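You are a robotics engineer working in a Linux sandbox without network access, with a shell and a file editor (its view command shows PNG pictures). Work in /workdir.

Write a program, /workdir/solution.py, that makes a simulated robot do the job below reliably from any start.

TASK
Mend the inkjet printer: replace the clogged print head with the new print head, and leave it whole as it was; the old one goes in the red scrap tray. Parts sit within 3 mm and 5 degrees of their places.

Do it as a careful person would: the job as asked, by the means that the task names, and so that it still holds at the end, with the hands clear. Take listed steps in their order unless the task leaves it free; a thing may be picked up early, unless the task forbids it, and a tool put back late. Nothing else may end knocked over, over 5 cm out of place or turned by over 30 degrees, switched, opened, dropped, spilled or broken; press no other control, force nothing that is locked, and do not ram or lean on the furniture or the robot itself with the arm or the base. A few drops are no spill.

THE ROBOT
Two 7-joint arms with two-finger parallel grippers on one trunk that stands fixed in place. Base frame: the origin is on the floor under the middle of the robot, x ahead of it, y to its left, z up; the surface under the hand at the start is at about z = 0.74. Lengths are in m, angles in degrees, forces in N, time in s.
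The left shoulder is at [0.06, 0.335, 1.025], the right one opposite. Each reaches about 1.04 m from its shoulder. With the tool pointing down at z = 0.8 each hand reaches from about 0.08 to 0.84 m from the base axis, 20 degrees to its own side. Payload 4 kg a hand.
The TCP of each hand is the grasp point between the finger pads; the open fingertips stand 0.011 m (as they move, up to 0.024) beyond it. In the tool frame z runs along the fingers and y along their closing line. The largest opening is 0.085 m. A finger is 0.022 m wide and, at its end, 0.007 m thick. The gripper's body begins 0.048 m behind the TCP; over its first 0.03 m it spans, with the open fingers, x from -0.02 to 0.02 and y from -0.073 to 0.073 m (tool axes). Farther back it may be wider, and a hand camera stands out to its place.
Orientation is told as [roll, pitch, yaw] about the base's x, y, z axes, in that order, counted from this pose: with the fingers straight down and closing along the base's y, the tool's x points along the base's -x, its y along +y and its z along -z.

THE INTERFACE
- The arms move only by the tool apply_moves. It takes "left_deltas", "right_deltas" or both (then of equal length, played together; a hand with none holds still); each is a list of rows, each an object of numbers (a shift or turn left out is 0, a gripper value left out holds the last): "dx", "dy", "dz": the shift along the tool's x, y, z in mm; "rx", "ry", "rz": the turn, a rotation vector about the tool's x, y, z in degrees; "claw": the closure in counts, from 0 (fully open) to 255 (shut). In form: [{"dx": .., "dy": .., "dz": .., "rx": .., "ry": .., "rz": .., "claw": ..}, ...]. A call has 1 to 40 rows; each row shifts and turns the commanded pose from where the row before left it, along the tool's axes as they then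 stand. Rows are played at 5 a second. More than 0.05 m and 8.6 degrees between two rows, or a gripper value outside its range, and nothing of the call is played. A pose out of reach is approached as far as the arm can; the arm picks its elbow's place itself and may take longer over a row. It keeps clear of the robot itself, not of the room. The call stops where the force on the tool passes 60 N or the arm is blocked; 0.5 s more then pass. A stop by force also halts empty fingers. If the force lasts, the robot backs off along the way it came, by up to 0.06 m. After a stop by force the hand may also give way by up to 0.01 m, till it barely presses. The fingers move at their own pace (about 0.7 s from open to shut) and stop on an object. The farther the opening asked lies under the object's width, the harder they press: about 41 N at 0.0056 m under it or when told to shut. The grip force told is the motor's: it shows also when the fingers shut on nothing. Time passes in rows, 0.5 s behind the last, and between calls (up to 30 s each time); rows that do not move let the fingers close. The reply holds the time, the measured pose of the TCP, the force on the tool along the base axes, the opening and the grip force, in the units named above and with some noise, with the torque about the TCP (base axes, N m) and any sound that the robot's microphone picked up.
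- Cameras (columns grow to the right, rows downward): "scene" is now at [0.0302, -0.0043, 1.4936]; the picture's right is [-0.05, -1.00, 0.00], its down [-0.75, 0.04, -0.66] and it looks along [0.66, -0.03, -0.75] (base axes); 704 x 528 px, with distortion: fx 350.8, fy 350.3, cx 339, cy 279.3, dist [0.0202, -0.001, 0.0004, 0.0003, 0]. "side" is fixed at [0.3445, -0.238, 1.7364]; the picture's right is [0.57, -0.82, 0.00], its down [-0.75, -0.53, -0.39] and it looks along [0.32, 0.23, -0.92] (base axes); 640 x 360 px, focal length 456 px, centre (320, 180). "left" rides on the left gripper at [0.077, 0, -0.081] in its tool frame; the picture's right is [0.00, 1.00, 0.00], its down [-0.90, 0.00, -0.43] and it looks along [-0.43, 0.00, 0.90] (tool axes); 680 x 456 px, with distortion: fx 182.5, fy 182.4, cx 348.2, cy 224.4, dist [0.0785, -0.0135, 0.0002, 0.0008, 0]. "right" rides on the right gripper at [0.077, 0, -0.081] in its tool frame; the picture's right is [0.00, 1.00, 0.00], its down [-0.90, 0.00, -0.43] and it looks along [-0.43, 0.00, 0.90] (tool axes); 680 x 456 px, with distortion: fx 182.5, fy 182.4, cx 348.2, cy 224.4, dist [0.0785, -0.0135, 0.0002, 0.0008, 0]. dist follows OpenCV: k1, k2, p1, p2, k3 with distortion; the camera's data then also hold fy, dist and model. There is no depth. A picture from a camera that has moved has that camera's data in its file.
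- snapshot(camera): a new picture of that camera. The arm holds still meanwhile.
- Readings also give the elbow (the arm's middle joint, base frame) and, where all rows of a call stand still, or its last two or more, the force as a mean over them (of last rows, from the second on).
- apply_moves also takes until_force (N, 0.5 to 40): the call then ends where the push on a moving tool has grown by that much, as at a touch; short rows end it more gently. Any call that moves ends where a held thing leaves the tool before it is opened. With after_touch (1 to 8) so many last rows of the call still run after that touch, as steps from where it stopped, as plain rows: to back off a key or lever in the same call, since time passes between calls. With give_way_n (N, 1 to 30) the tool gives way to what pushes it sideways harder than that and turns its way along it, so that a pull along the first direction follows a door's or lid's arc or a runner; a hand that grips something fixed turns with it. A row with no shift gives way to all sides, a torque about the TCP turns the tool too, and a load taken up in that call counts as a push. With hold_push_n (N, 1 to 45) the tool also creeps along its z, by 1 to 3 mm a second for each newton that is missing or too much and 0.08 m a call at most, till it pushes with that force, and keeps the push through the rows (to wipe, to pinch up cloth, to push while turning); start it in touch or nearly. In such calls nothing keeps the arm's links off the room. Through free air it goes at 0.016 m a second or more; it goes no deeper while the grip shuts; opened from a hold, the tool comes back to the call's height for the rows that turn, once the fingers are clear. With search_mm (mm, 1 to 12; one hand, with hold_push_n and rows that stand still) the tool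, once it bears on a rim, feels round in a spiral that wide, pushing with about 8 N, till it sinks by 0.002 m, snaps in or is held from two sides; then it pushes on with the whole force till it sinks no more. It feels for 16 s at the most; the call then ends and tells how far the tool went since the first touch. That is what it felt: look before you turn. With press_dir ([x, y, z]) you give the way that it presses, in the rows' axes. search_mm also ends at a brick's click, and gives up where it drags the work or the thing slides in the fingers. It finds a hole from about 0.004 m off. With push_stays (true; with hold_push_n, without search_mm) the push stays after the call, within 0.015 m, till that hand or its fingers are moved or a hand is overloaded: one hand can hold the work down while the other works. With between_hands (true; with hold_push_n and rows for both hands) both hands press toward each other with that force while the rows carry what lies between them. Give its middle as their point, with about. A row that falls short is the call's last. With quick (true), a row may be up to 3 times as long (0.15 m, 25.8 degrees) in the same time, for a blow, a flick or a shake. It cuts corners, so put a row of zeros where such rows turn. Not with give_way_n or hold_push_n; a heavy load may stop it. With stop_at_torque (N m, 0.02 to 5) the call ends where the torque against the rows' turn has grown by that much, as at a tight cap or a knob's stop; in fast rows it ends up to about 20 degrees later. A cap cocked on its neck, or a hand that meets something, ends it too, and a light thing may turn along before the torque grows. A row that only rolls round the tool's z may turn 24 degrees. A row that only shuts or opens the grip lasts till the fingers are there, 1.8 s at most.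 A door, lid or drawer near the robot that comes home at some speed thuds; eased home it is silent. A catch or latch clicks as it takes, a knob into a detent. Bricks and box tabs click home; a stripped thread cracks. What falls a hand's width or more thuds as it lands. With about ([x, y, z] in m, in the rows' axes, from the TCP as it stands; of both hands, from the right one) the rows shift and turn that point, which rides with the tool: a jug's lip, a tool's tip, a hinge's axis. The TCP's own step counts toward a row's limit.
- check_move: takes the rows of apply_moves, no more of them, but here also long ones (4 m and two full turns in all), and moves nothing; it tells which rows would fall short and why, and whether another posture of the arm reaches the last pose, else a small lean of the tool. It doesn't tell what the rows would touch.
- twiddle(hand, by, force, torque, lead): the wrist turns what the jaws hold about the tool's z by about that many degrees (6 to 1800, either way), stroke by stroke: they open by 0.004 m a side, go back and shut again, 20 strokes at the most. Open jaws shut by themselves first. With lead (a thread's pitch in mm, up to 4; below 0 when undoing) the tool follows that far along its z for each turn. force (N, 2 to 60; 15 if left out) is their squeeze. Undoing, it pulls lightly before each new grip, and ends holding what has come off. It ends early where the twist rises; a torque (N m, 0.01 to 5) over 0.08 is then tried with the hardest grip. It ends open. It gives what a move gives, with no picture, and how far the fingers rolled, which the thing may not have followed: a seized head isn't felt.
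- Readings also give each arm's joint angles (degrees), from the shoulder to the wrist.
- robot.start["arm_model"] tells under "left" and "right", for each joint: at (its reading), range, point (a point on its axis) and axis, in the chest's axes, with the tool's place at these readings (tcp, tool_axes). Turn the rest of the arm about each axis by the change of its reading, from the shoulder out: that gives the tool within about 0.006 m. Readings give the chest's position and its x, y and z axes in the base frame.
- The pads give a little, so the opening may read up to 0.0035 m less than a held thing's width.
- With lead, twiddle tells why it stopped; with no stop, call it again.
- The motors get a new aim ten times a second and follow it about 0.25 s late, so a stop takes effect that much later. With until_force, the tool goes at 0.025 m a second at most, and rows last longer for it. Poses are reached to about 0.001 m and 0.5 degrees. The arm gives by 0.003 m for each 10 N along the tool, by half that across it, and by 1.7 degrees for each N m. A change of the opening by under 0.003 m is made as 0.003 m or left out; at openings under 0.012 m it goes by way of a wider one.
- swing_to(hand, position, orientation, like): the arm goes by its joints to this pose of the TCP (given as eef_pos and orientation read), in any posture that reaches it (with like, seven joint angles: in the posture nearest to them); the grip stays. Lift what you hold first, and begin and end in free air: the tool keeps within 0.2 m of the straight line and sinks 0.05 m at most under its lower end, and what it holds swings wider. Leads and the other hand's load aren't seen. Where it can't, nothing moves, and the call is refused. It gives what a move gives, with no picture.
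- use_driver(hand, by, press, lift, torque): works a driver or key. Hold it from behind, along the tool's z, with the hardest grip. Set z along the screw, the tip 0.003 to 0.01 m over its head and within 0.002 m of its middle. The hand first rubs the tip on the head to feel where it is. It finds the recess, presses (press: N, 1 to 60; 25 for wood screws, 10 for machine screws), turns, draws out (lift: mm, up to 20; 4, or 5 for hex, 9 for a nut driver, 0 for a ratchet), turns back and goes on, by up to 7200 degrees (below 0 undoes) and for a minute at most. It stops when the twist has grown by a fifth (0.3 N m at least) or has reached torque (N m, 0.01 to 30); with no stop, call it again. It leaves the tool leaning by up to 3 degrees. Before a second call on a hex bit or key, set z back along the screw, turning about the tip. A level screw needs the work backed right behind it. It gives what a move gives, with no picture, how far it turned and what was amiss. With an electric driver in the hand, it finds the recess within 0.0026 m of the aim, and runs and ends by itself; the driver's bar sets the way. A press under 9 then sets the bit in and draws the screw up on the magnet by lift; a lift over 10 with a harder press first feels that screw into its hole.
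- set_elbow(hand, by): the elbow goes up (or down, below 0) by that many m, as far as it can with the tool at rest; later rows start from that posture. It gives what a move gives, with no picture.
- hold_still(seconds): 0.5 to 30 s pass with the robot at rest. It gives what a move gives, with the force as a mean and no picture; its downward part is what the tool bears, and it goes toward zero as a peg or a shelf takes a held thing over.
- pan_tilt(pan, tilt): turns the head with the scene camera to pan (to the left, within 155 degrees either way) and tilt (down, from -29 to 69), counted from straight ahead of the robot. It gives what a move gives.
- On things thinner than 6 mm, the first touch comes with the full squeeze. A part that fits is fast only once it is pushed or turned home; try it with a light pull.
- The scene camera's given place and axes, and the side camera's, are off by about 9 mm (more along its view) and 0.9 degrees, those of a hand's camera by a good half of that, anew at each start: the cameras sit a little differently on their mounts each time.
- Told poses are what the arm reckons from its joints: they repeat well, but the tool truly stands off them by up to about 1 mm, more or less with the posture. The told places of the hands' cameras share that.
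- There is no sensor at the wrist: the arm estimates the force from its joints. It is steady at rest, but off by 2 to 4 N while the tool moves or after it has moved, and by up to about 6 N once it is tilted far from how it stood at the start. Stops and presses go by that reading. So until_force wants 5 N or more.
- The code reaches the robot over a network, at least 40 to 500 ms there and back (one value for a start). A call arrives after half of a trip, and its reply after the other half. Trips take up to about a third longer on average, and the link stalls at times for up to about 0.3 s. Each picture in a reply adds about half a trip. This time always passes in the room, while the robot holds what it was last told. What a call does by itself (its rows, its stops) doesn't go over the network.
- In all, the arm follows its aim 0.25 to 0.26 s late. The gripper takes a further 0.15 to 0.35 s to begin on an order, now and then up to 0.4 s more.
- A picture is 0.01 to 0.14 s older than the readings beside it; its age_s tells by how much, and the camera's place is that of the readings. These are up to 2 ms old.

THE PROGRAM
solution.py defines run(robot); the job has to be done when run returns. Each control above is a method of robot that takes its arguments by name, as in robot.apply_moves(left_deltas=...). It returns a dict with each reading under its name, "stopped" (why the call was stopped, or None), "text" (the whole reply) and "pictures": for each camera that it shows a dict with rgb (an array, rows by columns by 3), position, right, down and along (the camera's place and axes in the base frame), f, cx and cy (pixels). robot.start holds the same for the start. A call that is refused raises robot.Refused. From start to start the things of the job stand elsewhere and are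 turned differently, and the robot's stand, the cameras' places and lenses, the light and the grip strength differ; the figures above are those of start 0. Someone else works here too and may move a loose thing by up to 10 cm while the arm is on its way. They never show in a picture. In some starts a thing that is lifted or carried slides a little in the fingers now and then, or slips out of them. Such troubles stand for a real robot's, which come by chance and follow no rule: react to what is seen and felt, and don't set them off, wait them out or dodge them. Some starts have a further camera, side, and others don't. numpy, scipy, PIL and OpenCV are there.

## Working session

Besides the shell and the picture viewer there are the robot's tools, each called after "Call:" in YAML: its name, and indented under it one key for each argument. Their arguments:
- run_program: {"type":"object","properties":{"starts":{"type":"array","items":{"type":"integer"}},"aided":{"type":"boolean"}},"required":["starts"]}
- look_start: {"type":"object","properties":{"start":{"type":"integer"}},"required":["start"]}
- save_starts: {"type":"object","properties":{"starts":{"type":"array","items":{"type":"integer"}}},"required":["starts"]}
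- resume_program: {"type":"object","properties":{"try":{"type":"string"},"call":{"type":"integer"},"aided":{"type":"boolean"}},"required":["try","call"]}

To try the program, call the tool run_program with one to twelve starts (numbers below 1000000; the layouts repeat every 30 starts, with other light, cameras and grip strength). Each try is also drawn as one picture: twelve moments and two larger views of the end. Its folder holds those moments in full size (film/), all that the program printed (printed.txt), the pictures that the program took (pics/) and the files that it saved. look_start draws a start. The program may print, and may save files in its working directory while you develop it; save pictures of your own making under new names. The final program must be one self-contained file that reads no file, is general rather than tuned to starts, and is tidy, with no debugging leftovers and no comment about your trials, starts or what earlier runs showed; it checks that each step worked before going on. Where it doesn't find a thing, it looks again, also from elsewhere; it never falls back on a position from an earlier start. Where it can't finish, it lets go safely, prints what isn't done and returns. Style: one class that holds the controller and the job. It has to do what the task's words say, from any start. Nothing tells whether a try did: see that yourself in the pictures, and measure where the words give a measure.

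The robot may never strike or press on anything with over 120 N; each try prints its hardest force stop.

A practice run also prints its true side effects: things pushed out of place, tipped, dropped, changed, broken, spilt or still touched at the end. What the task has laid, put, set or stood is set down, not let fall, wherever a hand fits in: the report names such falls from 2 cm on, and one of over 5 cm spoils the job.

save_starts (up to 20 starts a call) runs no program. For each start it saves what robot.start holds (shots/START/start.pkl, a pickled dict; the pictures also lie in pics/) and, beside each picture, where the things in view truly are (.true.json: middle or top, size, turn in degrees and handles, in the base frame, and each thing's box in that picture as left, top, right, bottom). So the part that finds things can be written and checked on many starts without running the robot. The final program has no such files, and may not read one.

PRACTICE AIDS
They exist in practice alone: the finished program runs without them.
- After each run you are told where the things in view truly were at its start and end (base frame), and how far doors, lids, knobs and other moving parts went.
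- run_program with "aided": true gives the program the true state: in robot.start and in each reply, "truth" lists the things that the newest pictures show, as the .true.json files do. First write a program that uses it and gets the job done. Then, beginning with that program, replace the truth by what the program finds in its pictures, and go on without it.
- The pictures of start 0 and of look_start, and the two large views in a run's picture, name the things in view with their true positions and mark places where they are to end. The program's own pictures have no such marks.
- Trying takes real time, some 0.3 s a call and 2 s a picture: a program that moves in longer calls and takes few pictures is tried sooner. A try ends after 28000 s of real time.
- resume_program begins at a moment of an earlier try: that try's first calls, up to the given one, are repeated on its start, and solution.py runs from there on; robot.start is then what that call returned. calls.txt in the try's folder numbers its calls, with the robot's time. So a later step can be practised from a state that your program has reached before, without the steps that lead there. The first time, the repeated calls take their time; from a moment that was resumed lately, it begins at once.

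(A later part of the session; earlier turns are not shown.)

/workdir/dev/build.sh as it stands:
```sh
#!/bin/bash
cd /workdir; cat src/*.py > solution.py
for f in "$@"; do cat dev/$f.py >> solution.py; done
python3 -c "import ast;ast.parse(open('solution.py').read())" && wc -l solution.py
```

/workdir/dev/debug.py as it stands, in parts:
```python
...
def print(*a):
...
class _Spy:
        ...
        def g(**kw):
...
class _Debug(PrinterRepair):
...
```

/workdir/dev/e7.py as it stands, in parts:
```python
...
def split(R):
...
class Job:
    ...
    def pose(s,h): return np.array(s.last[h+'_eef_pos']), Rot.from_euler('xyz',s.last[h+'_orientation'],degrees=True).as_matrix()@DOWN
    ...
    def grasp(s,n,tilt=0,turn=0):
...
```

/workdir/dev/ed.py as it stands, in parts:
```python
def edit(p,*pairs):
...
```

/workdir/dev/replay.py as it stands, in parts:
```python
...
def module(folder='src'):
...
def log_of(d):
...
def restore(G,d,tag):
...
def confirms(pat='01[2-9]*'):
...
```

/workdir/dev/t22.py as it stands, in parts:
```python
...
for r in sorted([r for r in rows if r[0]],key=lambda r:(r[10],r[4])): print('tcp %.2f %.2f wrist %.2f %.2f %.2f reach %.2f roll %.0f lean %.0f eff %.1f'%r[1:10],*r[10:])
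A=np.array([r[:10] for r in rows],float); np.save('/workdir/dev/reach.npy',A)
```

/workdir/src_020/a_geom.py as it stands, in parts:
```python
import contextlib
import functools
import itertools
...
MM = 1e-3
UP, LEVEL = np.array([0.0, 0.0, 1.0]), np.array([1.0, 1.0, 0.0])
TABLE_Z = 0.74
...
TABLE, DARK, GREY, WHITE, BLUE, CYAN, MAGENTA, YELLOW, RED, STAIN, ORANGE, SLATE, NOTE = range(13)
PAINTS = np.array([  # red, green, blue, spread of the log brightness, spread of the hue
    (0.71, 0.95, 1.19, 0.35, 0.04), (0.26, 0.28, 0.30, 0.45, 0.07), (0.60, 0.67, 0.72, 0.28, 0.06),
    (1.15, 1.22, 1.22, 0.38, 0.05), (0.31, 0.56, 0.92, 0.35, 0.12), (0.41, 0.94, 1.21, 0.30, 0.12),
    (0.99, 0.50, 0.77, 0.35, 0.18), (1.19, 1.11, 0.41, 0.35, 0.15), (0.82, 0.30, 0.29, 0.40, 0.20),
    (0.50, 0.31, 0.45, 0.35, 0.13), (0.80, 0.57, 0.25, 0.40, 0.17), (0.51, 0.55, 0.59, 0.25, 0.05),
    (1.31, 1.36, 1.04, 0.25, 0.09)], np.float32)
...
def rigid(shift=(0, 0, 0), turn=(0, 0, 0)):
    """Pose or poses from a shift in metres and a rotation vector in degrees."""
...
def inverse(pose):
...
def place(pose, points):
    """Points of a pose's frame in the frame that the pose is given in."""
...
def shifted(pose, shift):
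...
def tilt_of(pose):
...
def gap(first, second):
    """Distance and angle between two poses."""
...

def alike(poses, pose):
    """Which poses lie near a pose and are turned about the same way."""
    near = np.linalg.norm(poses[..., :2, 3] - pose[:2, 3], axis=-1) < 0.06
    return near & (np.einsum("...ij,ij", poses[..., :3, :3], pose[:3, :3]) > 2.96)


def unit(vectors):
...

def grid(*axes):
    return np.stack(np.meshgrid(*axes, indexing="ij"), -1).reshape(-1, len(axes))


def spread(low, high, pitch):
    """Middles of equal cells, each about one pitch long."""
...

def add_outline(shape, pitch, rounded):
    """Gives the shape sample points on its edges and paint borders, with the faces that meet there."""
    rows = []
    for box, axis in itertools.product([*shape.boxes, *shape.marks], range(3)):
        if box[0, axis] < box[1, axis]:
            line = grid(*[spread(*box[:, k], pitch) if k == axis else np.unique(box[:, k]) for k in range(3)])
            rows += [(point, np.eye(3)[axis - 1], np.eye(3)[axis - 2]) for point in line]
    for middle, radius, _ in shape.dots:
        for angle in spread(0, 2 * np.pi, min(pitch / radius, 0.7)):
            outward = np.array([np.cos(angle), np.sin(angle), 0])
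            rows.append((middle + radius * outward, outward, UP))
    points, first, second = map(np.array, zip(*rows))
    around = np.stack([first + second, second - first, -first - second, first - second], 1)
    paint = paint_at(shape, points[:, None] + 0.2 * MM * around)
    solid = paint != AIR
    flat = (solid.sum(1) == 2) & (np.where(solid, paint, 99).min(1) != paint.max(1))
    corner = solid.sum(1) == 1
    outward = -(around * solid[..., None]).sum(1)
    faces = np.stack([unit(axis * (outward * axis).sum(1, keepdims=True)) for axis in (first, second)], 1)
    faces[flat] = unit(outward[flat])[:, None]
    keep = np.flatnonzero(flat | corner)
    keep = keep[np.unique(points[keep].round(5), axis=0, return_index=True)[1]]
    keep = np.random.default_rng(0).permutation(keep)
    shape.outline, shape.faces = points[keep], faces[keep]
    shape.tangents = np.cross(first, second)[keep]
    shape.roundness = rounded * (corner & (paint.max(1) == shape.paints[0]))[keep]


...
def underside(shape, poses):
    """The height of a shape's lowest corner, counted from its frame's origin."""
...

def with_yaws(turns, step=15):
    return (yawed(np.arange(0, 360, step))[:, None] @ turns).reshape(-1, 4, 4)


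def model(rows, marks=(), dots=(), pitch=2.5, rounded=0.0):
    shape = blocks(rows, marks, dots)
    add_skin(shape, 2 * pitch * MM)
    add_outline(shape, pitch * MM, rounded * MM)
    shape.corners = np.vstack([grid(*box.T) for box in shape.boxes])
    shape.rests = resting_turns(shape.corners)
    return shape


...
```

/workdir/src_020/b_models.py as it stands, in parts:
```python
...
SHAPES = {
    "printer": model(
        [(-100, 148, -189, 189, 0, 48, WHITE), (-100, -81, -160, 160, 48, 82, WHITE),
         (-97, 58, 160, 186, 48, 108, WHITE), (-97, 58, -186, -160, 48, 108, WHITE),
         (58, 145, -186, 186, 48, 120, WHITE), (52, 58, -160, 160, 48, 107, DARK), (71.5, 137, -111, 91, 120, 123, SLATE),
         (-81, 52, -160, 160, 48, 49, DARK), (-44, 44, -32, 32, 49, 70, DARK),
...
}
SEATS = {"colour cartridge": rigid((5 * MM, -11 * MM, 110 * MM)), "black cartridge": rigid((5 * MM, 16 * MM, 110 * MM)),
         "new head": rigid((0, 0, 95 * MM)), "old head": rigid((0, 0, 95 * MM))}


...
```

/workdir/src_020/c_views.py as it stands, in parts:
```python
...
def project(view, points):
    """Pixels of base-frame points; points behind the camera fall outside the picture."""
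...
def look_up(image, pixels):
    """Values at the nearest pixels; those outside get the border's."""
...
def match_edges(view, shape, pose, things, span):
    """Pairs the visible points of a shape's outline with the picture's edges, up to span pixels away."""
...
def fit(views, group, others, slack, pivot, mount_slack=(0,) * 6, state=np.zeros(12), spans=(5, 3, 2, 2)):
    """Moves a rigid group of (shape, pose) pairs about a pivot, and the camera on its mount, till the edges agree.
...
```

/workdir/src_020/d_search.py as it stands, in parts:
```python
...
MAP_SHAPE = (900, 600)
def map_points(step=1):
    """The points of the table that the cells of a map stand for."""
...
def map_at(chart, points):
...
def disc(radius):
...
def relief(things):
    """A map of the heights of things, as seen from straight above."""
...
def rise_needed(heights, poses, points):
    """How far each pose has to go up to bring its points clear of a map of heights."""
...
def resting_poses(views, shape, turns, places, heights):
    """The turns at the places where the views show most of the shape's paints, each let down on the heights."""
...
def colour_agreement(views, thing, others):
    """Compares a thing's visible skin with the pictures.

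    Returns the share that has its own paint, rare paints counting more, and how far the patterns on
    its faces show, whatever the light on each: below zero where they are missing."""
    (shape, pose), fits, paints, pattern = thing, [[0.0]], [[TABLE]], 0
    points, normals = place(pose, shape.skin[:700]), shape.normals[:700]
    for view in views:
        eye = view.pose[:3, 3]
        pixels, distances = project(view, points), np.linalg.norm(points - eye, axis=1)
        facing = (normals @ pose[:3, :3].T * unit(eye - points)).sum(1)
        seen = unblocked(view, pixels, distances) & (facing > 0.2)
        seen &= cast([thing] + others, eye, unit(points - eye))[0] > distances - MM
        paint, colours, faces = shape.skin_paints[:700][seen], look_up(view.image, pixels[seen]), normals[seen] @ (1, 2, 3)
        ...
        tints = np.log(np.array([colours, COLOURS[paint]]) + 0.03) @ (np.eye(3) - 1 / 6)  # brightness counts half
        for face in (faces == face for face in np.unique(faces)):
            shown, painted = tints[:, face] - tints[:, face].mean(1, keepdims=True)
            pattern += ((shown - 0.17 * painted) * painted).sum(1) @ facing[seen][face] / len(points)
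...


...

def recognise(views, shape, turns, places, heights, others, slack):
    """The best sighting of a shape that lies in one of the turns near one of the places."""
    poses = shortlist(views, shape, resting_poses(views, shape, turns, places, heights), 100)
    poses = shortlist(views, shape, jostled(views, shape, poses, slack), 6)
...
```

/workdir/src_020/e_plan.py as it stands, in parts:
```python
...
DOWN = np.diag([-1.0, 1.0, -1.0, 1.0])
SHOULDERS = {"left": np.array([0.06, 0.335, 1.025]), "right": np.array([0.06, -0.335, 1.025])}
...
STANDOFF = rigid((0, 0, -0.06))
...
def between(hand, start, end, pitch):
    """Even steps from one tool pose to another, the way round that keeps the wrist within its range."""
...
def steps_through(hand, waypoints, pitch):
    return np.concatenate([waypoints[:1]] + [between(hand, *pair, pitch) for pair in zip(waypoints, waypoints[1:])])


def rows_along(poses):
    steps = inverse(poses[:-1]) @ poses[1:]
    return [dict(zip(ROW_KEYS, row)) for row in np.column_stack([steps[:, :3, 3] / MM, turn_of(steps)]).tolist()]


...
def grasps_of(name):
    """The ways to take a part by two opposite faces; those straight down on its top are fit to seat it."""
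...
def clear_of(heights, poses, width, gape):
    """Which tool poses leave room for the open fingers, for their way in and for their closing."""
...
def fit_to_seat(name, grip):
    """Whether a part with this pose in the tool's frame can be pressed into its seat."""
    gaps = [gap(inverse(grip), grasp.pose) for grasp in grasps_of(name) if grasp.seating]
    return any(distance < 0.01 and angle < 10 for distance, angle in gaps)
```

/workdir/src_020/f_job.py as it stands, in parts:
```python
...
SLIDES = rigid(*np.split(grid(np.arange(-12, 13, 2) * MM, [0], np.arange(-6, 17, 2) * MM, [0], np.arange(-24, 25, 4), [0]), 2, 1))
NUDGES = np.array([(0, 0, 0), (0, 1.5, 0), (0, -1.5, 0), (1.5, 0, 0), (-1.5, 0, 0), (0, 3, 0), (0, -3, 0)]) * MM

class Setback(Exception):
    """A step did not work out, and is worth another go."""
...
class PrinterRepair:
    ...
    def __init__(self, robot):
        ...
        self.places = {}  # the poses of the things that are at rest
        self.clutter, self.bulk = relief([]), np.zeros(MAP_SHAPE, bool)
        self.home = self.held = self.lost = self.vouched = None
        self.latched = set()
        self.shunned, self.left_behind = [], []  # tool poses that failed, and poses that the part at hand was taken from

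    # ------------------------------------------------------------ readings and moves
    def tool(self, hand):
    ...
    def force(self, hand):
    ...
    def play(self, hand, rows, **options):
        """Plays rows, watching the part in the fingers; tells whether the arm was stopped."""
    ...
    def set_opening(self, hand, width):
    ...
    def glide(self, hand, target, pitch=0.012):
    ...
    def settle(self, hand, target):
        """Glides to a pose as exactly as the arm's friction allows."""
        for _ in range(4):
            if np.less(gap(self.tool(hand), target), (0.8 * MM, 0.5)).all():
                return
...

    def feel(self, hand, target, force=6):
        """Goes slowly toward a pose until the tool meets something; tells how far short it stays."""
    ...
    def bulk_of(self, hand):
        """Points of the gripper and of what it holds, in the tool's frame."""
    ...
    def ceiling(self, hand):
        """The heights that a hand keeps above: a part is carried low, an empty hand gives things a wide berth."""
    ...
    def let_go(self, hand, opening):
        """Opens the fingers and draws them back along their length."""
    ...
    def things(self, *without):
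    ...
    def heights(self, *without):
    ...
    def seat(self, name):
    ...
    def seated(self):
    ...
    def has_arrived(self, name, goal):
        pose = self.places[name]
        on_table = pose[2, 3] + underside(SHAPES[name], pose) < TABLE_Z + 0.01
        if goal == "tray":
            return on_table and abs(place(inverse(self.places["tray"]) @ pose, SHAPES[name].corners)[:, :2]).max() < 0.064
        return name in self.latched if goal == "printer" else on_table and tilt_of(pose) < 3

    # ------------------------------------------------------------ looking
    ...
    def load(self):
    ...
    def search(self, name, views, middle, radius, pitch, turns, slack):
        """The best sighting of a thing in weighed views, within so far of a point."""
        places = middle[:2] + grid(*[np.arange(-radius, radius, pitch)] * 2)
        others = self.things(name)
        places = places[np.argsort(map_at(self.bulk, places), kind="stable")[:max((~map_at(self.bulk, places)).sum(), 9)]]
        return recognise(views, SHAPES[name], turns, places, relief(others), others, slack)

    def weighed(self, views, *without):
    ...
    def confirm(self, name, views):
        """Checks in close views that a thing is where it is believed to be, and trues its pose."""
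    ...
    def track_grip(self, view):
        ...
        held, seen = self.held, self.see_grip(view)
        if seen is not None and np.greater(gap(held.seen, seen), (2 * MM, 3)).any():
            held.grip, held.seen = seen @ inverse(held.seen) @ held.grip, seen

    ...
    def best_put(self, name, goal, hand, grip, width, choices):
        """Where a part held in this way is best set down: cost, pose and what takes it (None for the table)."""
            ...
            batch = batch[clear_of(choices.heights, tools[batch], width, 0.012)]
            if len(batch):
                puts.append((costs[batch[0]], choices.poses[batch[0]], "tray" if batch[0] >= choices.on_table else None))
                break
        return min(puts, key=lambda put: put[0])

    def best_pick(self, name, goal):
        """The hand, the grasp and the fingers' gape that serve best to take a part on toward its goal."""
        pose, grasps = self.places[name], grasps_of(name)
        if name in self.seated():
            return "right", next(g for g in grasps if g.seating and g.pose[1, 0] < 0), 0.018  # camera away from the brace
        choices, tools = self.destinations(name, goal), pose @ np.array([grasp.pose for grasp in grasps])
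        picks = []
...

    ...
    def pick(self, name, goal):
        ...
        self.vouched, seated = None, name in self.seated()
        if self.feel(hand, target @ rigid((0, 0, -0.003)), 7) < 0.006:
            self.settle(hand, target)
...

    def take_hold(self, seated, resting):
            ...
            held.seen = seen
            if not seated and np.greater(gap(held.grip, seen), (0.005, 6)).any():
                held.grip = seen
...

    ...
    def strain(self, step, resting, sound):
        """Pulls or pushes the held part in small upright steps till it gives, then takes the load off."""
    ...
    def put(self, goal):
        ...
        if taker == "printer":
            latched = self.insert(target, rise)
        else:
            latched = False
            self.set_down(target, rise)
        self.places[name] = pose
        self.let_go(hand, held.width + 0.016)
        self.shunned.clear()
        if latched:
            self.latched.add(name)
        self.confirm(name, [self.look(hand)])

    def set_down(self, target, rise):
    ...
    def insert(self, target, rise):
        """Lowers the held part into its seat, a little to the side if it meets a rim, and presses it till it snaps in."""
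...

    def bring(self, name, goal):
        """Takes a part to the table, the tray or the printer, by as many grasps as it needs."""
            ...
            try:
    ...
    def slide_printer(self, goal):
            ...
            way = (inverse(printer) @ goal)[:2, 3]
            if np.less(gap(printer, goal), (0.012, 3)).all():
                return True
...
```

```bash
cd /workdir; cat > dev/t34.py <<'EOF'
"""how each grasp approach ended: shortfall against the settled pose"""
from replay import *
import re
out=[]
for d in sorted(glob.glob('/workdir/runs/01[6-9]_*')+glob.glob('/workdir/runs/02[1-9]_*')):
    try: L=log_of(d)
    except Exception: continue
    for i,l in enumerate(L):
        if l.startswith('PICK'):
            rows=[]
            for x in L[i+1:i+40]:
                if x.startswith(('PUT','PICK','Trying','HUNT','  grip')): break
                m=re.match(r' +#\d+ apply (\w) \d+ t \S+ (\[.*?\]) (\[.*?\]) F (\[.*?\]) w (\S+) j \[.*?\](.*)',x)
                if m: rows.append((np.array(eval(m[2]))*1e3,float(m[5]),m[6],eval(m[4])))
            uf=[k for k,r in enumerate(rows) if 'until_force' in r[2]]
            if not uf: continue
            k=uf[-1]; st='stopped' in rows[k][2]
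            nxt=rows[k+1] if k+1<len(rows) else rows[k]
            out.append((st,np.linalg.norm(rows[k][0]-nxt[0]),d[-12:],l[:60],len(uf),rows[-1][1],x[:50]))
print(len(out))
ok=[o[1] for o in out if not o[0]]; print(np.percentile(ok,[0,5,50,95,100]))
for o in out:
    if o[0] or o[4]>1: print(o)
EOF
cd dev; python3 t34.py; python3 t33.py '021_*' head;  python3 t33.py '021_*' cartridge
```

```text
266
[0.1        1.21159265 2.3727621  3.46409075 4.49666543]
(True, np.float64(8.219489035213856), '/021_start39', 'PICK colour cartridge printer right seating True w 53 gape 0', 2, 0.0736, 'Trying again: the fingers missed the colour cartri')
021_start33 new h touch [-26.8  -1.3 128.3] yaw -90.1 end [-26.4  -1.3 126.9] rp [-0.6, -0.3] F [-4.0, -4.3, 25.0] before 21 SNAP
021_start39 new h touch [-27.3  -2.2 127.1] yaw -90.1 end [-26.7  -2.2 125.9] rp [-0.1, 0.2] F [-1.5, -4.7, 27.1] before 20 SNAP
021_start40 new h touch [-28.9   0.7 127.7] yaw -89.5 end [-29.    1.1 126.4] rp [-0.1, -0.1] F [-4.6, 1.6, 20.6] before 18 SNAP
021_start41 new h touch [-29.2   0.1 138.1] yaw 90.0 end [-28.6   1.  146.8] rp [-0.2, 3.1] F [-1.4, -3.0, 1.5] before 0 none
021_start41 new h touch [-28.3  -0.3 130.7] yaw 90.1 end [-27.9  -0.6 129. ] rp [0.8, 4.5] F [-6.0, -3.9, 30.1] before 24 SNAP
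021_start42 new h touch [-28.    0.5 127.9] yaw -90.1 end [-27.8   0.5 126.5] rp [-0.8, -0.6] F [-7.3, -4.8, 31.6] before 27 SNAP
021_start58 new h touch [-27.1  -0.4 127.7] yaw 89.7 end [-26.3  -0.4 126.4] rp [0.8, 0.0] F [-5.2, -4.0, 34.8] before 31 SNAP
021_start33 black touch [  5.8  16.  145.3] yaw 90.4 end [  6.2  16.6 144.2] rp [-0.1, 0.1] F [-5.6, -1.4, 29.2] before 24 SNAP
021_start33 colou touch [-93.1 -47.   90.5] yaw 90.2 end [  5.3 -10.  143.5] rp [0.3, -0.1] F [-3.1, 1.8, 19.5] before 15 SNAP
021_start39 black touch [  5.3  16.6 144.3] yaw 90.1 end [  5.4  16.6 143.1] rp [-0.1, -0.4] F [-6.5, -4.5, 26.9] before 25 SNAP
021_start39 colou touch [-192.8 -125.4   42.9] yaw 119.3 end [-192.5 -125.2   42.8] rp [-0.4, 59.9] F [1.0, 0.8, -1.4] before -4 none
021_start39 colou touch [-91.3 -43.8  88.5] yaw 90.0 end [  5.9 -11.4 142.8] rp [-0.3, 0.0] F [-3.8, -4.0, 31.6] before 28 SNAP
021_start40 black touch [  4.5  15.7 144.8] yaw 90.5 end [  3.9  15.6 143.6] rp [0.3, -0.1] F [-4.6, 0.6, 26.3] before 22 SNAP
021_start40 colou touch [-91.1 -26.6  90. ] yaw 89.6 end [  4.1 -11.8 143.8] rp [0.0, -0.4] F [-5.3, 0.3, 25.8] before 21 SNAP
021_start41 black touch [  3.6  15.9 153.7] yaw 90.1 end [  3.5  15.9 152.3] rp [-0.1, 0.3] F [-9.6, -3.3, 33.1] before 29 SNAP
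021_start41 colou touch [-90.3 -79.9  88.8] yaw 90.1 end [  4.4 -11.9 142.6] rp [0.4, -0.1] F [-7.9, -3.7, 31.5] before 27 SNAP
021_start42 black touch [  4.7  16.4 145.8] yaw 89.9 end [  4.8  16.5 144.3] rp [0.5, 0.1] F [-7.2, -2.8, 28.8] before 24 SNAP
021_start42 colou touch [-92.3 -62.8  89.3] yaw 90.1 end [  4.6 -11.5 143.3] rp [-0.5, 0.2] F [-9.6, -3.3, 20.2] before 15 SNAP
021_start58 black touch [  5.3  16.1 146.2] yaw 89.6 end [  5.1  16.1 144.8] rp [-0.1, -0.1] F [-6.7, -3.1, 25.1] before 21 SNAP
021_start58 colou touch [  5.9 -10.9 144.2] yaw 90.0 end [  5.4 -10.8 143.1] rp [-0.1, 0.1] F [-4.4, -1.2, 19.7] before 16 SNAP
```

```bash
cd /workdir; cat dev/ed.py; awk 'length>120{print FILENAME":"FNR": "length": "$0}' src/*.py; python3 -m pyflakes --version; python3 -m pycodestyle --version; python3 --version
```

```text
def edit(p,*pairs):
    s=open(p).read()
    for a,b in pairs:
        if isinstance(a,tuple):
            assert s.count(a[0])==1,(s.count(a[0]),a)
            i=s.index(a[0]); j=s.index(a[1],i+1) if a[1] else len(s); s=s[:i]+b+s[j:]
        else:
            assert s.count(a)==1,(s.count(a),a); s=s.replace(a,b)
    open(p,'w').write(s)
src/b_models.py:27: 122:          (58, 145, -186, 186, 48, 120, WHITE), (52, 58, -160, 160, 48, 107, DARK), (71.5, 137, -111, 91, 120, 123, SLATE),
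src/c_views.py:15: 121:     bluish = pixels[(blue > 1.2 * red) & (green > 1.08 * red) & (blue > 1.04 * green) & (green > 0.8 * np.median(green))]
src/c_views.py:103: 123:         return np.concatenate([((project(seen[k], place(trial @ inverse(motion), m.points)) - m.targets) * m.across).sum(1)
src/c_views.py:109: 122:         matches = [(k, match_edges(view, *thing, moved + others, span)) for k, view in enumerate(seen) for thing in moved]
src/c_views.py:110: 129:         strength, noise, length = (np.concatenate([vars(m)[key] for _, m in matches]) for key in ("strength", "noise", "length"))
src/c_views.py:115: 123:             weight = 0.2 * (strength / noise) ** 2 / (1 + ((error + slopes @ change) / np.maximum(width, noise)) ** 2) ** 2
src/d_search.py:87: 121:     """Gives the view its evidence of something besides the known things: odds for each paint, and edges by direction."""
src/d_search.py:91: 128:     expected = np.max([np.where(cv2.dilate(np.uint8(paints == k), disc(2)), likely[..., k], -3) for k in range(len(PAINTS))], 0)
src/d_search.py:202: 123:         paint, colours, faces = shape.skin_paints[:700][seen], look_up(view.image, pixels[seen]), normals[seen] @ (1, 2, 3)
src/e_plan.py:31: 121:     reach = np.maximum(np.linalg.norm(arm + 0.06 * UP, axis=-1), np.linalg.norm(arm - 0.06 * poses[..., :3, 2], axis=-1))
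src/e_plan.py:33: 122:     cost = lean / 25 + (lean / 50) ** 4 + (roll / 125) ** 4 + 50 * np.maximum(reach - 0.68, 0) + 4 * np.maximum(inward, 0)
src/e_plan.py:45: 121:     count = int(max(np.linalg.norm(change[:3]) / pitch, (np.linalg.norm(change[3:6]) + abs(change[6])) / 8) + 0.999) or 1
src/e_plan.py:70: 130:         cost += np.linalg.norm(legs, axis=1) * (1 + 30 * map_at(heights, stop + spread(0, 1, 0.05)[:, None, None] * legs)).mean(0)
src/e_plan.py:79: 131:     return np.concatenate([steps_through(hand, [waypoints[0], *path], 1.5 * pitch), between(hand, path[-1], waypoints[-1], 0.012)])
src/e_plan.py:121: 126:             grasps.append(SimpleNamespace(pose=pose, width=width, seating=seating, cost=0.5 * (not seating) + (depth < 0.01)))
src/e_plan.py:128: 127:     return rise_needed(heights, poses, np.vstack([opened, closed[closed[:, 2] > 0], place(STANDOFF, opened[::3])])) < -1.5 * MM
src/f_job.py:15: 130: SLIDES = rigid(*np.split(grid(np.arange(-12, 13, 2) * MM, [0], np.arange(-6, 17, 2) * MM, [0], np.arange(-24, 25, 4), [0]), 2, 1))
src/f_job.py:37: 121:         self.shunned, self.left_behind = [], []  # tool poses that failed, and poses that the part at hand was taken from
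src/f_job.py:101: 123:             stopped = self.play(hand, rows_along(steps_through(hand, [self.tool(hand), target], 0.003)), until_force=force)
src/f_job.py:171: 133:         return [name for name in SEATS if name in self.places and np.less(gap(self.places[name], self.seat(name)), (0.004, 6)).all()]
src/f_job.py:184: 122:             return on_table and abs(place(inverse(self.places["tray"]) @ pose, SHAPES[name].corners)[:, :2]).max() < 0.064
src/f_job.py:198: 121:         """Views of a point from several sides, by the hand that gets there best; from farther aside they are flatter."""
src/f_job.py:199: 125:         hand = hand or (self.held.hand if self.held else min(SHOULDERS, key=lambda h: np.linalg.norm(middle - SHOULDERS[h])))
src/f_job.py:219: 122:         places = places[np.argsort(map_at(self.bulk, places), kind="stable")[:max((~map_at(self.bulk, places)).sum(), 9)]]
src/f_job.py:233: 137:         motion, mount, share = fit(views, group, self.things(*names) + self.load(), slack, pivot, mount_slack, state, (6, 5, 4, 3, 2, 2))
src/f_job.py:341: 127:                 self.clutter[(np.linalg.norm((map_points() - best.pose[:3, 3]) * LEVEL, axis=-1) < 0.1) & ~self.bulk] = TABLE_Z
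src/f_job.py:400: 121:                 puts.append((costs[batch[0]], choices.poses[batch[0]], "tray" if batch[0] >= choices.on_table else None))
src/f_job.py:408: 122:             return "right", next(g for g in grasps if g.seating and g.pose[1, 0] < 0), 0.018  # camera away from the brace
src/f_job.py:414: 136:                 gape = next((g for g in (0.02, 0.014, 0.009) if clear_of(choices.heights, tools[k:k + 1], grasps[k].width, g)[0]), None)
src/f_job.py:563: 122:         """Lowers the held part into its seat, a little to the side if it meets a rim, and presses it till it snaps in."""
src/f_job.py:598: 124:         path = steps_through("right", [self.tool("right"), shifted(self.tool("right"), lift), shifted(target, lift)], 0.008)
Python 3.13.15
python3.13: No module named pyflakes
python3.13: No module named pycodestyle
```

```bash
cd /workdir; cat dev/press.py; sed -n 208,218p runs/021_start41/calls.txt | cut -c1-200; cat dev/replay.py | head -40
```

```text
def run(robot):
    job=PrinterRepair(robot); job.set_opening("right",0)
    def press(pitch,easing,limit=51):
        start=job.tool("right"); resting=job.force("right"); job.sounds=""; aim=start; out=[]
        for _ in range(16):
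            load=job.force("right")-resting
            if "snap" in job.sounds or load[2]>limit: break
            ease=np.clip(easing*load[:2],-1,1)*MM
            tool=job.tool("right"); step=(np.array([*ease,-3*MM]),(0,pitch,0))
            job.play("right",rows_along(np.array([tool,nudged(tool,*step)]))+STILL); aim=nudged(aim,*step)
            r=job.readings; out.append("%.1f/%.1f/%.1f/%.0f/%.0f/T%.2f"%((job.tool("right")-start)[0,3]*1e3,(job.tool("right")-start)[2,3]*1e3,turn_of(job.tool("right")@inverse(start))[1],r["right_force"][0],r["right_force"][2],r["right_wrist_torque"][1]))
        print("pitch",pitch,"ease",easing,"SNAP" if "snap" in job.sounds else "none"," ".join(out[-7:]))
        job.play("right",rows_along(steps_through("right",[aim,start],0.01))+STILL)
        return "snap" in job.sounds
    for v in VARIANTS:
        if press(*v): break
VARIANTS=[(0,0),(0,0.15),(0.25,0),(0.5,0)]
208 467.4 s snapshot
209 470.0 s check_move
210 477.4 s apply_moves
211 477.5 s snapshot
212 479.7 s apply_moves
213 483.3 s apply_moves
214 484.5 s apply_moves
215 485.7 s apply_moves
216 486.9 s apply_moves
217 488.1 s apply_moves
218 489.3 s apply_moves
"""offline replay of confirm / align on recorded pictures"""
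from h import *
import re,types
def module(folder='src'):
    G={}; exec(''.join(open(f).read() for f in sorted(glob.glob(f'/workdir/{folder}/*.py'))),G); return G
def log_of(d):
    f=d+'/log.txt'
    return open(f if os.path.exists(f) else d+'/printed.txt').read().split('\n')
def restore(G,d,tag):
    p=load(f'{d}/{tag}'); job=G['PrinterRepair'](types.SimpleNamespace(start=p['rep'])); vars(job).update(p['state'])
    if os.path.exists(d+'/clutter.npz'):
        c=np.load(d+'/clutter.npz'); job.clutter,job.bulk=c['clutter'],c['bulk']
    return job,p,view_of(G,p,job.mounts[p['hand']])
def confirms(pat='01[2-9]*'):
    for d in sorted(glob.glob('/workdir/runs/'+pat)):
        tag=None
        for l in log_of(d):
            m=re.match(r'    look (\S+)',l)
            if m: tag=m[1]
            m=re.match(r'  confirm (.*)',l)
            if m: yield d,tag,m[1]
def measures(pat='01[2-9]*'):
    for d in sorted(glob.glob('/workdir/runs/'+pat)):
        tags=[]
        for l in log_of(d):
            m=re.match(r'    look (\S+)',l)
            if m: tags.append(m[1])
            if l.startswith('  measured'): yield d,tags[-3:]
```

```bash
cd /workdir; cat > /tmp/tidy1.py <<'EOF'
import sys; sys.path.insert(0,'/workdir/dev')
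from ed import edit
edit('src/a_geom.py',
('import contextlib\n','''"""Changes the print head of an inkjet printer.

The things are modelled as painted boxes and found by their colours and edges. The printer is drawn within the right
arm's strong reach, and the left hand holds it down while the right one pulls off the cartridges and the old head.
The old head goes in the tray, the new head and the cartridges are pressed in till they snap, and the printer is slid
back. A part that is dropped or has been moved is looked for and taken up again.
"""
import contextlib
'''),
('''def add_outline(shape, pitch, rounded):''','''def add_outline(shape, pitch, rounded):'''),
('''def with_yaws(turns, step=15):
''','''def with_yaws(turns, step=15):
    """Each of the turns at each heading."""
'''),
('''def model(rows, marks=(), dots=(), pitch=2.5, rounded=0.0):
''','''def model(rows, marks=(), dots=(), pitch=2.5, rounded=0.0):
    """Blocks with all that is needed to see them; the first one's edges are rounded by so many mm."""
'''),
('''def grid(*axes):
''','''def grid(*axes):
    """All combinations of the values on the axes, one to a row."""
'''),
)
edit('src/b_models.py',
('''         (58, 145, -186, 186, 48, 120, WHITE), (52, 58, -160, 160, 48, 107, DARK), (71.5, 137, -111, 91, 120, 123, SLATE),
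''','''         (58, 145, -186, 186, 48, 120, WHITE), (52, 58, -160, 160, 48, 107, DARK),
         (71.5, 137, -111, 91, 120, 123, SLATE),
'''),
('''SEATS = {"colour cartridge": rigid((5 * MM, -11 * MM, 110 * MM)), "black cartridge": rigid((5 * MM, 16 * MM, 110 * MM)),
         "new head": rigid((0, 0, 95 * MM)), "old head": rigid((0, 0, 95 * MM))}
''','''SEATS = {"colour cartridge": rigid((0.005, -0.011, 0.11)), "black cartridge": rigid((0.005, 0.016, 0.11)),
         "new head": rigid((0, 0, 0.095)), "old head": rigid((0, 0, 0.095))}
RIM_Z = TABLE_Z + 0.1  # of the carriage that takes the head
'''),
)
edit('src/c_views.py',
('''    bluish = pixels[(blue > 1.2 * red) & (green > 1.08 * red) & (blue > 1.04 * green) & (green > 0.8 * np.median(green))]
''','''    lit = green > 0.8 * np.median(green)
    bluish = pixels[lit & (blue > 1.2 * red) & (green > 1.08 * red) & (blue > 1.04 * green)]
'''),
('''        return np.concatenate([((project(seen[k], place(trial @ inverse(motion), m.points)) - m.targets) * m.across).sum(1)
                               for k, m in matches])
''','''        step = trial @ inverse(motion)
        return np.concatenate([((project(seen[k], place(step, match.points)) - match.targets) * match.across).sum(1)
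                               for k, match in matches])
'''),
('''        matches = [(k, match_edges(view, *thing, moved + others, span)) for k, view in enumerate(seen) for thing in moved]
        strength, noise, length = (np.concatenate([vars(m)[key] for _, m in matches]) for key in ("strength", "noise", "length"))
''','''        matches = [(k, match_edges(view, *thing, moved + others, span))
                   for k, view in enumerate(seen) for thing in moved]
        strength, noise, length = np.hstack([(match.strength, match.noise, match.length) for _, match in matches])
'''),
('''            weight = 0.2 * (strength / noise) ** 2 / (1 + ((error + slopes @ change) / np.maximum(width, noise)) ** 2) ** 2
''','''            outlying = (error + slopes @ change) / np.maximum(width, noise)
            weight = 0.2 * (strength / noise / (1 + outlying ** 2)) ** 2
'''),
)
edit('src/d_search.py',
('''    """Gives the view its evidence of something besides the known things: odds for each paint, and edges by direction."""''',
 '''    """Gives the view its evidence of something besides the known things: odds by paint and edges by direction."""'''),
('''    expected = np.max([np.where(cv2.dilate(np.uint8(paints == k), disc(2)), likely[..., k], -3) for k in range(len(PAINTS))], 0)
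''','''    nearby = np.dstack([cv2.dilate(np.uint8(paints == paint), disc(2)) for paint in range(len(PAINTS))])
    expected = np.where(nearby, likely, -3).max(2)
'''),
('''        paint, colours, faces = shape.skin_paints[:700][seen], look_up(view.image, pixels[seen]), normals[seen] @ (1, 2, 3)
''','''        paint, colours = shape.skin_paints[:700][seen], look_up(view.image, pixels[seen])
'''),
('''        for face in (faces == face for face in np.unique(faces)):
''','''        faces = normals[seen] @ (1, 2, 3)
        for face in np.unique(faces)[:, None] == faces:
'''),
)
edit('src/e_plan.py',
('''    reach = np.maximum(np.linalg.norm(arm + 0.06 * UP, axis=-1), np.linalg.norm(arm - 0.06 * poses[..., :3, 2], axis=-1))
    lean, inward = tilt_of(poses @ DOWN), -(unit(arm * LEVEL) * poses[..., :3, 2]).sum(-1)
    cost = lean / 25 + (lean / 50) ** 4 + (roll / 125) ** 4 + 50 * np.maximum(reach - 0.68, 0) + 4 * np.maximum(inward, 0)
''','''    fingers = poses[..., :3, 2]
    reach = np.linalg.norm([arm + 0.06 * UP, arm - 0.06 * fingers], axis=-1).max(0)
    lean, inward = tilt_of(poses @ DOWN), -(unit(arm * LEVEL) * fingers).sum(-1)
    cost = lean / 25 + (lean / 50) ** 4 + (roll / 125) ** 4
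    cost = cost + 50 * np.maximum(reach - 0.68, 0) + 4 * np.maximum(inward, 0)
'''),
('''    count = int(max(np.linalg.norm(change[:3]) / pitch, (np.linalg.norm(change[3:6]) + abs(change[6])) / 8) + 0.999) or 1
''','''    distance, angle = np.linalg.norm(change[:3]), np.linalg.norm(change[3:6]) + abs(change[6])
    count = max(int(max(distance / pitch, angle / 8) + 0.999), 1)
'''),
('''    return np.concatenate([waypoints[:1]] + [between(hand, *pair, pitch) for pair in zip(waypoints, waypoints[1:])])
''','''    return np.concatenate([waypoints[:1]] + [between(hand, *pair, pitch) for pair in zip(waypoints, waypoints[1:])])
'''),
('''        cost += np.linalg.norm(legs, axis=1) * (1 + 30 * map_at(heights, stop + spread(0, 1, 0.05)[:, None, None] * legs)).mean(0)
''','''        below = map_at(heights, stop + spread(0, 1, 0.05)[:, None, None] * legs).mean(0)
        cost += np.linalg.norm(legs, axis=1) * (1 + 30 * below)
'''),
('''    return np.concatenate([steps_through(hand, [waypoints[0], *path], 1.5 * pitch), between(hand, path[-1], waypoints[-1], 0.012)])
''','''    descent = between(hand, path[-1], waypoints[-1], 0.012)
    return np.concatenate([steps_through(hand, [waypoints[0], *path], 1.5 * pitch), descent])
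'''),
('''            grasps.append(SimpleNamespace(pose=pose, width=width, seating=seating, cost=0.5 * (not seating) + (depth < 0.01)))
''','''            cost = 0.5 * (not seating) + (depth < 0.01)
            grasps.append(SimpleNamespace(pose=pose, width=width, seating=seating, cost=cost))
'''),
('''    return rise_needed(heights, poses, np.vstack([opened, closed[closed[:, 2] > 0], place(STANDOFF, opened[::3])])) < -1.5 * MM
''','''    swept = np.vstack([opened, closed[closed[:, 2] > 0], place(STANDOFF, opened[::3])])
    return rise_needed(heights, poses, swept) < -1.5 * MM
'''),
('''def rows_along(poses):
''','''def rows_along(poses):
    """The rows for apply_moves that lead from each pose to the next."""
'''),
)
edit('src/f_job.py',
('''SLIDES = rigid(*np.split(grid(np.arange(-12, 13, 2) * MM, [0], np.arange(-6, 17, 2) * MM, [0], np.arange(-24, 25, 4), [0]), 2, 1))
''','''SLIDES = np.array([rigid((x * MM, 0, z * MM), (0, turn, 0))
                   for x, z, turn in grid(range(-12, 13, 2), range(-6, 17, 2), range(-24, 25, 4))])
'''),
('''        self.clutter, self.bulk = relief([]), np.zeros(MAP_SHAPE, bool)
        self.home = self.held = self.lost = self.vouched = None
        self.latched = set()
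        self.shunned, self.left_behind = [], []  # tool poses that failed, and poses that the part at hand was taken from
''','''        self.clutter, self.bulk = relief([]), np.zeros(MAP_SHAPE, bool)  # what else is on the table
        self.home = None  # the printer's pose at the outset
        self.held = None  # the part in a hand, and how it is gripped
        self.lost = None  # the name and last place of a thing that has to be looked for
        self.vouched = None  # the part whose pose several views have just borne out
        self.latched = set()  # the parts that were heard to snap in
        self.shunned = []  # hands and tool poses that have failed
        self.left_behind = []  # the poses that the part at hand was taken from
'''),
('''            stopped = self.play(hand, rows_along(steps_through(hand, [self.tool(hand), target], 0.003)), until_force=force)
''','''            path = steps_through(hand, [self.tool(hand), target], 0.003)
            stopped = self.play(hand, rows_along(path), until_force=force)
'''),
('''        return [name for name in SEATS if name in self.places and np.less(gap(self.places[name], self.seat(name)), (0.004, 6)).all()]
''','''        return [name for name in SEATS if name in self.places and close(self.places[name], self.seat(name), 0.004, 6)]
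'''),
('''            if np.less(gap(self.tool(hand), target), (0.8 * MM, 0.5)).all():''','''            if close(self.tool(hand), target, 0.8 * MM, 0.5):'''),
('''        if seen is not None and np.greater(gap(held.seen, seen), (2 * MM, 3)).any():''','''        if seen is not None and not close(held.seen, seen, 2 * MM, 3):'''),
('''            if not seated and np.greater(gap(held.grip, seen), (0.005, 6)).any():''','''            if not seated and not close(held.grip, seen, 0.005, 6):'''),
('''            if np.less(gap(printer, goal), (0.012, 3)).all():''','''            if close(printer, goal, 0.012, 3):'''),
('''        on_table = pose[2, 3] + underside(SHAPES[name], pose) < TABLE_Z + 0.01
        if goal == "tray":
            return on_table and abs(place(inverse(self.places["tray"]) @ pose, SHAPES[name].corners)[:, :2]).max() < 0.064
''','''        on_table = pose[2, 3] + underside(SHAPES[name], pose) < TABLE_Z + 0.01
        if goal == "tray":
            corners = place(inverse(self.places["tray"]) @ pose, SHAPES[name].corners)
            return on_table and abs(corners[:, :2]).max() < SHAPES["tray"].corners.max()
'''),
('''        """Views of a point from several sides, by the hand that gets there best; from farther aside they are flatter."""
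        hand = hand or (self.held.hand if self.held else min(SHOULDERS, key=lambda h: np.linalg.norm(middle - SHOULDERS[h])))
''','''        """Views of a point from several sides, by the hand that gets there best; from aside they are flatter."""
        hand = hand or (self.held.hand if self.held else "left" if middle[1] >= 0 else "right")
'''),
('''        others = self.things(name)
        places = places[np.argsort(map_at(self.bulk, places), kind="stable")[:max((~map_at(self.bulk, places)).sum(), 9)]]
        return recognise(views, SHAPES[name], turns, places, relief(others), others, slack)
''','''        free, others = ~map_at(self.bulk, places), self.things(name)
        return recognise(views, SHAPES[name], turns, places[free] if free.sum() > 8 else places, others, slack)
'''),
('''        motion, mount, share = fit(views, group, self.things(*names) + self.load(), slack, pivot, mount_slack, state, (6, 5, 4, 3, 2, 2))
''','''        others = self.things(*names) + self.load()
        motion, mount, share = fit(views, group, others, slack, pivot, mount_slack, state, (6, 5, 4, 3, 2, 2))
'''),
('''                self.clutter[(np.linalg.norm((map_points() - best.pose[:3, 3]) * LEVEL, axis=-1) < 0.1) & ~self.bulk] = TABLE_Z
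''','''                near = np.linalg.norm((map_points() - best.pose[:3, 3]) * LEVEL, axis=-1) < 0.1
                self.clutter[near & ~self.bulk] = TABLE_Z  # it may have been charted as clutter
'''),
('''            if len(batch):
                puts.append((costs[batch[0]], choices.poses[batch[0]], "tray" if batch[0] >= choices.on_table else None))
''','''            if len(batch):
                best = batch[0]
                puts.append((costs[best], choices.poses[best], "tray" if best >= choices.on_table else None))
'''),
('''        if name in self.seated():
            return "right", next(g for g in grasps if g.seating and g.pose[1, 0] < 0), 0.018  # camera away from the brace
''','''        if name in self.seated():  # with the camera away from the hand that holds the printer down
            return "right", next(grasp for grasp in grasps if grasp.seating and grasp.pose[1, 0] < 0), 0.018
'''),
('''                gape = next((g for g in (0.02, 0.014, 0.009) if clear_of(choices.heights, tools[k:k + 1], grasps[k].width, g)[0]), None)
                if gape:
                    put = self.best_put(name, goal, hand, inverse(grasps[k].pose), grasps[k].width, choices)
                    picks.append((costs[k] + grasps[k].cost - 200 * gape + put[0], hand, grasps[k], gape))
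''','''                grasp, tool = grasps[k], tools[k:k + 1]
                gape = next((gape for gape in GAPES if clear_of(choices.heights, tool, grasp.width, gape)[0]), None)
                if gape:
                    put = self.best_put(name, goal, hand, inverse(grasp.pose), grasp.width, choices)
                    picks.append((costs[k] + grasp.cost - 200 * gape + put[0], hand, grasp, gape))
'''),
('''NUDGES = np.array(''','''GAPES = (0.02, 0.014, 0.009)  # how much wider than a part the fingers open, as room allows
NUDGES = np.array('''),
('''        if self.feel(hand, target @ rigid((0, 0, -0.003)), 7) < 0.006:''','''        if self.feel(hand, target, 7) < 0.003:'''),
(('''        """Lowers the held part into its seat, a little''','''    def bring('''),
'''        """Lowers the held part into its seat, a little aside if it meets the rim, and presses it till it snaps."""
        held = self.held
        for nudge in NUDGES:
            self.settle("right", shifted(target, nudge + rise * UP))
            resting, self.sounds = self.force("right"), ""
            self.feel("right", shifted(target, nudge - 0.015 * UP), 7)
            if place(self.tool("right") @ held.grip, SHAPES[held.name].corners)[:, 2].min() < RIM_Z - 0.006:
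                if "snap" in self.sounds or self.strain(-3 * MM, resting, "snap"):
                    return
                break
            self.glide("right", shifted(target, nudge + rise * UP))
        self.shunned.append(("right", target))
        raise Setback(f"the {held.name} did not go into its seat")

'''),
('''            latched = self.insert(target, rise)
        else:
            latched = False
            self.set_down(target, rise)
        self.places[name] = pose
        self.let_go(hand, held.width + 0.016)
        self.shunned.clear()
        if latched:
            self.latched.add(name)
''','''            self.insert(target, rise)
            self.latched.add(name)
        else:
            self.set_down(target, rise)
        self.places[name] = pose
        self.shunned.clear()
        self.let_go(hand, held.width + 0.016)
'''),
('''        path = steps_through("right", [self.tool("right"), shifted(self.tool("right"), lift), shifted(target, lift)], 0.008)
''','''        start = self.tool("right")
        path = steps_through("right", [start, shifted(start, lift), shifted(target, lift)], 0.008)
'''),
)
edit('src/a_geom.py',
('''def alike(poses, pose):''','''def close(first, second, distance, angle):
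    return np.less(gap(first, second), (distance, angle)).all()


def alike(poses, pose):'''))
edit('src/e_plan.py',
('''    gaps = [gap(inverse(grip), grasp.pose) for grasp in grasps_of(name) if grasp.seating]
    return any(distance < 0.01 and angle < 10 for distance, angle in gaps)
''','''    return any(grasp.seating and close(inverse(grip), grasp.pose, 0.01, 10) for grasp in grasps_of(name))
'''))
edit('src/d_search.py',
('''def recognise(views, shape, turns, places, heights, others, slack):''','''def recognise(views, shape, turns, places, others, slack):'''),
('''resting_poses(views, shape, turns, places, heights), 100)''','''resting_poses(views, shape, turns, places, relief(others)), 100)'''))
EOF
python3 /tmp/tidy1.py && dev/build.sh && awk 'length>120{print FILENAME":"FNR": "length": "$0}' src/*.py; grep -n "latched" src/*.py
```

```text
1519 solution.py
src/f_job.py:41:        self.latched = set()  # the parts that were heard to snap in
src/f_job.py:193:        return name in self.latched if goal == "printer" else on_table and tilt_of(pose) < 3
src/f_job.py:555:            self.latched.add(name)
```

```bash
cd /workdir/dev; cat > t35.py <<'EOF'
"""old against new source on recorded pictures"""
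from replay import *
A,B=module(sys.argv[1]),module('src')
print('slides',abs(A['SLIDES']-B['SLIDES']).max())
n=0
for d,tag,name in list(confirms('021_*'))[::9]:
    out=[]
    for G in (A,B):
        job,p,v=restore(G,d,tag+'.pkl')
        try: job.confirm(name,[v]); out.append(job.places[name])
        except Exception as e: out.append(repr(e)[:50])
    print(d[-11:],tag,name,abs(out[0]-out[1]).max() if not isinstance(out[0],str) else out)
out=[]
for G in (A,B):
    d='/workdir/runs/021_start39'; job,p,v=restore(G,d,'038_right.pkl'); vs=[restore(G,d,t+'_right.pkl')[2] for t in('038','039','040')]
    job.places.pop('colour cartridge',None); sh=G['SHAPES']['colour cartridge']
    s=job.search('colour cartridge',job.weighed(vs),np.array([.386,-.36,.76]),.14,.006,G['with_yaws'](sh.rests),G['FLAT']); out.append(s); print(s.pose[:3,3],s.merit,s.pattern)
    job.lost=None; job.places['colour cartridge']=s.pose; r=job.best_pick('colour cartridge','printer'); print(r[0],r[1].pose[:3,3],r[2])
    a,b=G['PARKED']['right'],s.pose@r[1].pose
    print(G['detour']('right',a,b,job.heights())[:3,3],len(G['route']('right',[a,b],job.bulk_of('right'),job.ceiling('right'),.015)))
EOF
python3 t35.py src_020
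cat > jam.py <<'EOF'


def run(robot):
    job=_Debug(_Spy(robot)); job.robot._r=robot
    for k,v in STATE.items(): setattr(job,k,v)
    job.set_opening("right",0)
    try: job.put("printer"); print("The head is in")
    except Setback as s: print("Trying again:",s)
    _bi.print(open('log.txt').read()[-4000:])
EOF
python3 - <<'EOF'
from replay import *
p=load('/workdir/runs/021_start41/036_right.pkl'); s=p['state']
def R(x):
    if isinstance(x,np.ndarray): return 'np.array(%r)'%x.tolist()
    if isinstance(x,dict): return '{'+','.join('%r:%s'%(k,R(v)) for k,v in x.items())+'}'
    if isinstance(x,types.SimpleNamespace): return 'SimpleNamespace(**%s)'%R(vars(x))
    return repr(float(x)) if isinstance(x,np.floating) else repr(x)
open('jam.py','a').write('STATE='+R({k:s[k] for k in('mounts','places','held','home')})+'\n')
EOF
cd ..; dev/build.sh debug jam
```

```text
slides 0.0
021_start33 013_right colour cartridge 1.5643736306358846e-14
021_start33 029_right new head 7.50799162424487e-14
021_start33 043_left tray 1.5881393422567669e-15
021_start39 025_left new head 8.599024270417033e-15
021_start39 044_right colour cartridge 2.0317081350640365e-14
021_start40 017_right black cartridge 1.321859288694327e-14
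021_start40 032_right new head 1.9622216178294405e-14
021_start41 013_right colour cartridge 1.3225043889869559e-14
021_start41 029_left new head 4.233646853230022e-14
021_start41 051_right colour cartridge 6.106226635438361e-15
021_start42 021_right old head 2.39120789141678e-15
021_start42 035_right printer 3.6637359812630166e-15
021_start58 016_right colour cartridge 7.117678842150088e-14
021_start58 032_left new head 1.5497152172638806e-14
021_start58 044_right colour cartridge 4.614364446098307e-15
[ 0.36545764 -0.42132519  0.76617591] 2.5263240950628374 0.06484727064654773
right [-0.03129882  0.          0.01832038] 0.02
[ 0.3089172  -0.51812566  0.90021375] 26
[ 0.36545764 -0.42132519  0.76617591] 2.526324095062722 0.06484727064654995
right [-0.03129882  0.          0.01832038] 0.02
[ 0.3089172  -0.51812566  0.90021375] 26
1623 solution.py
```

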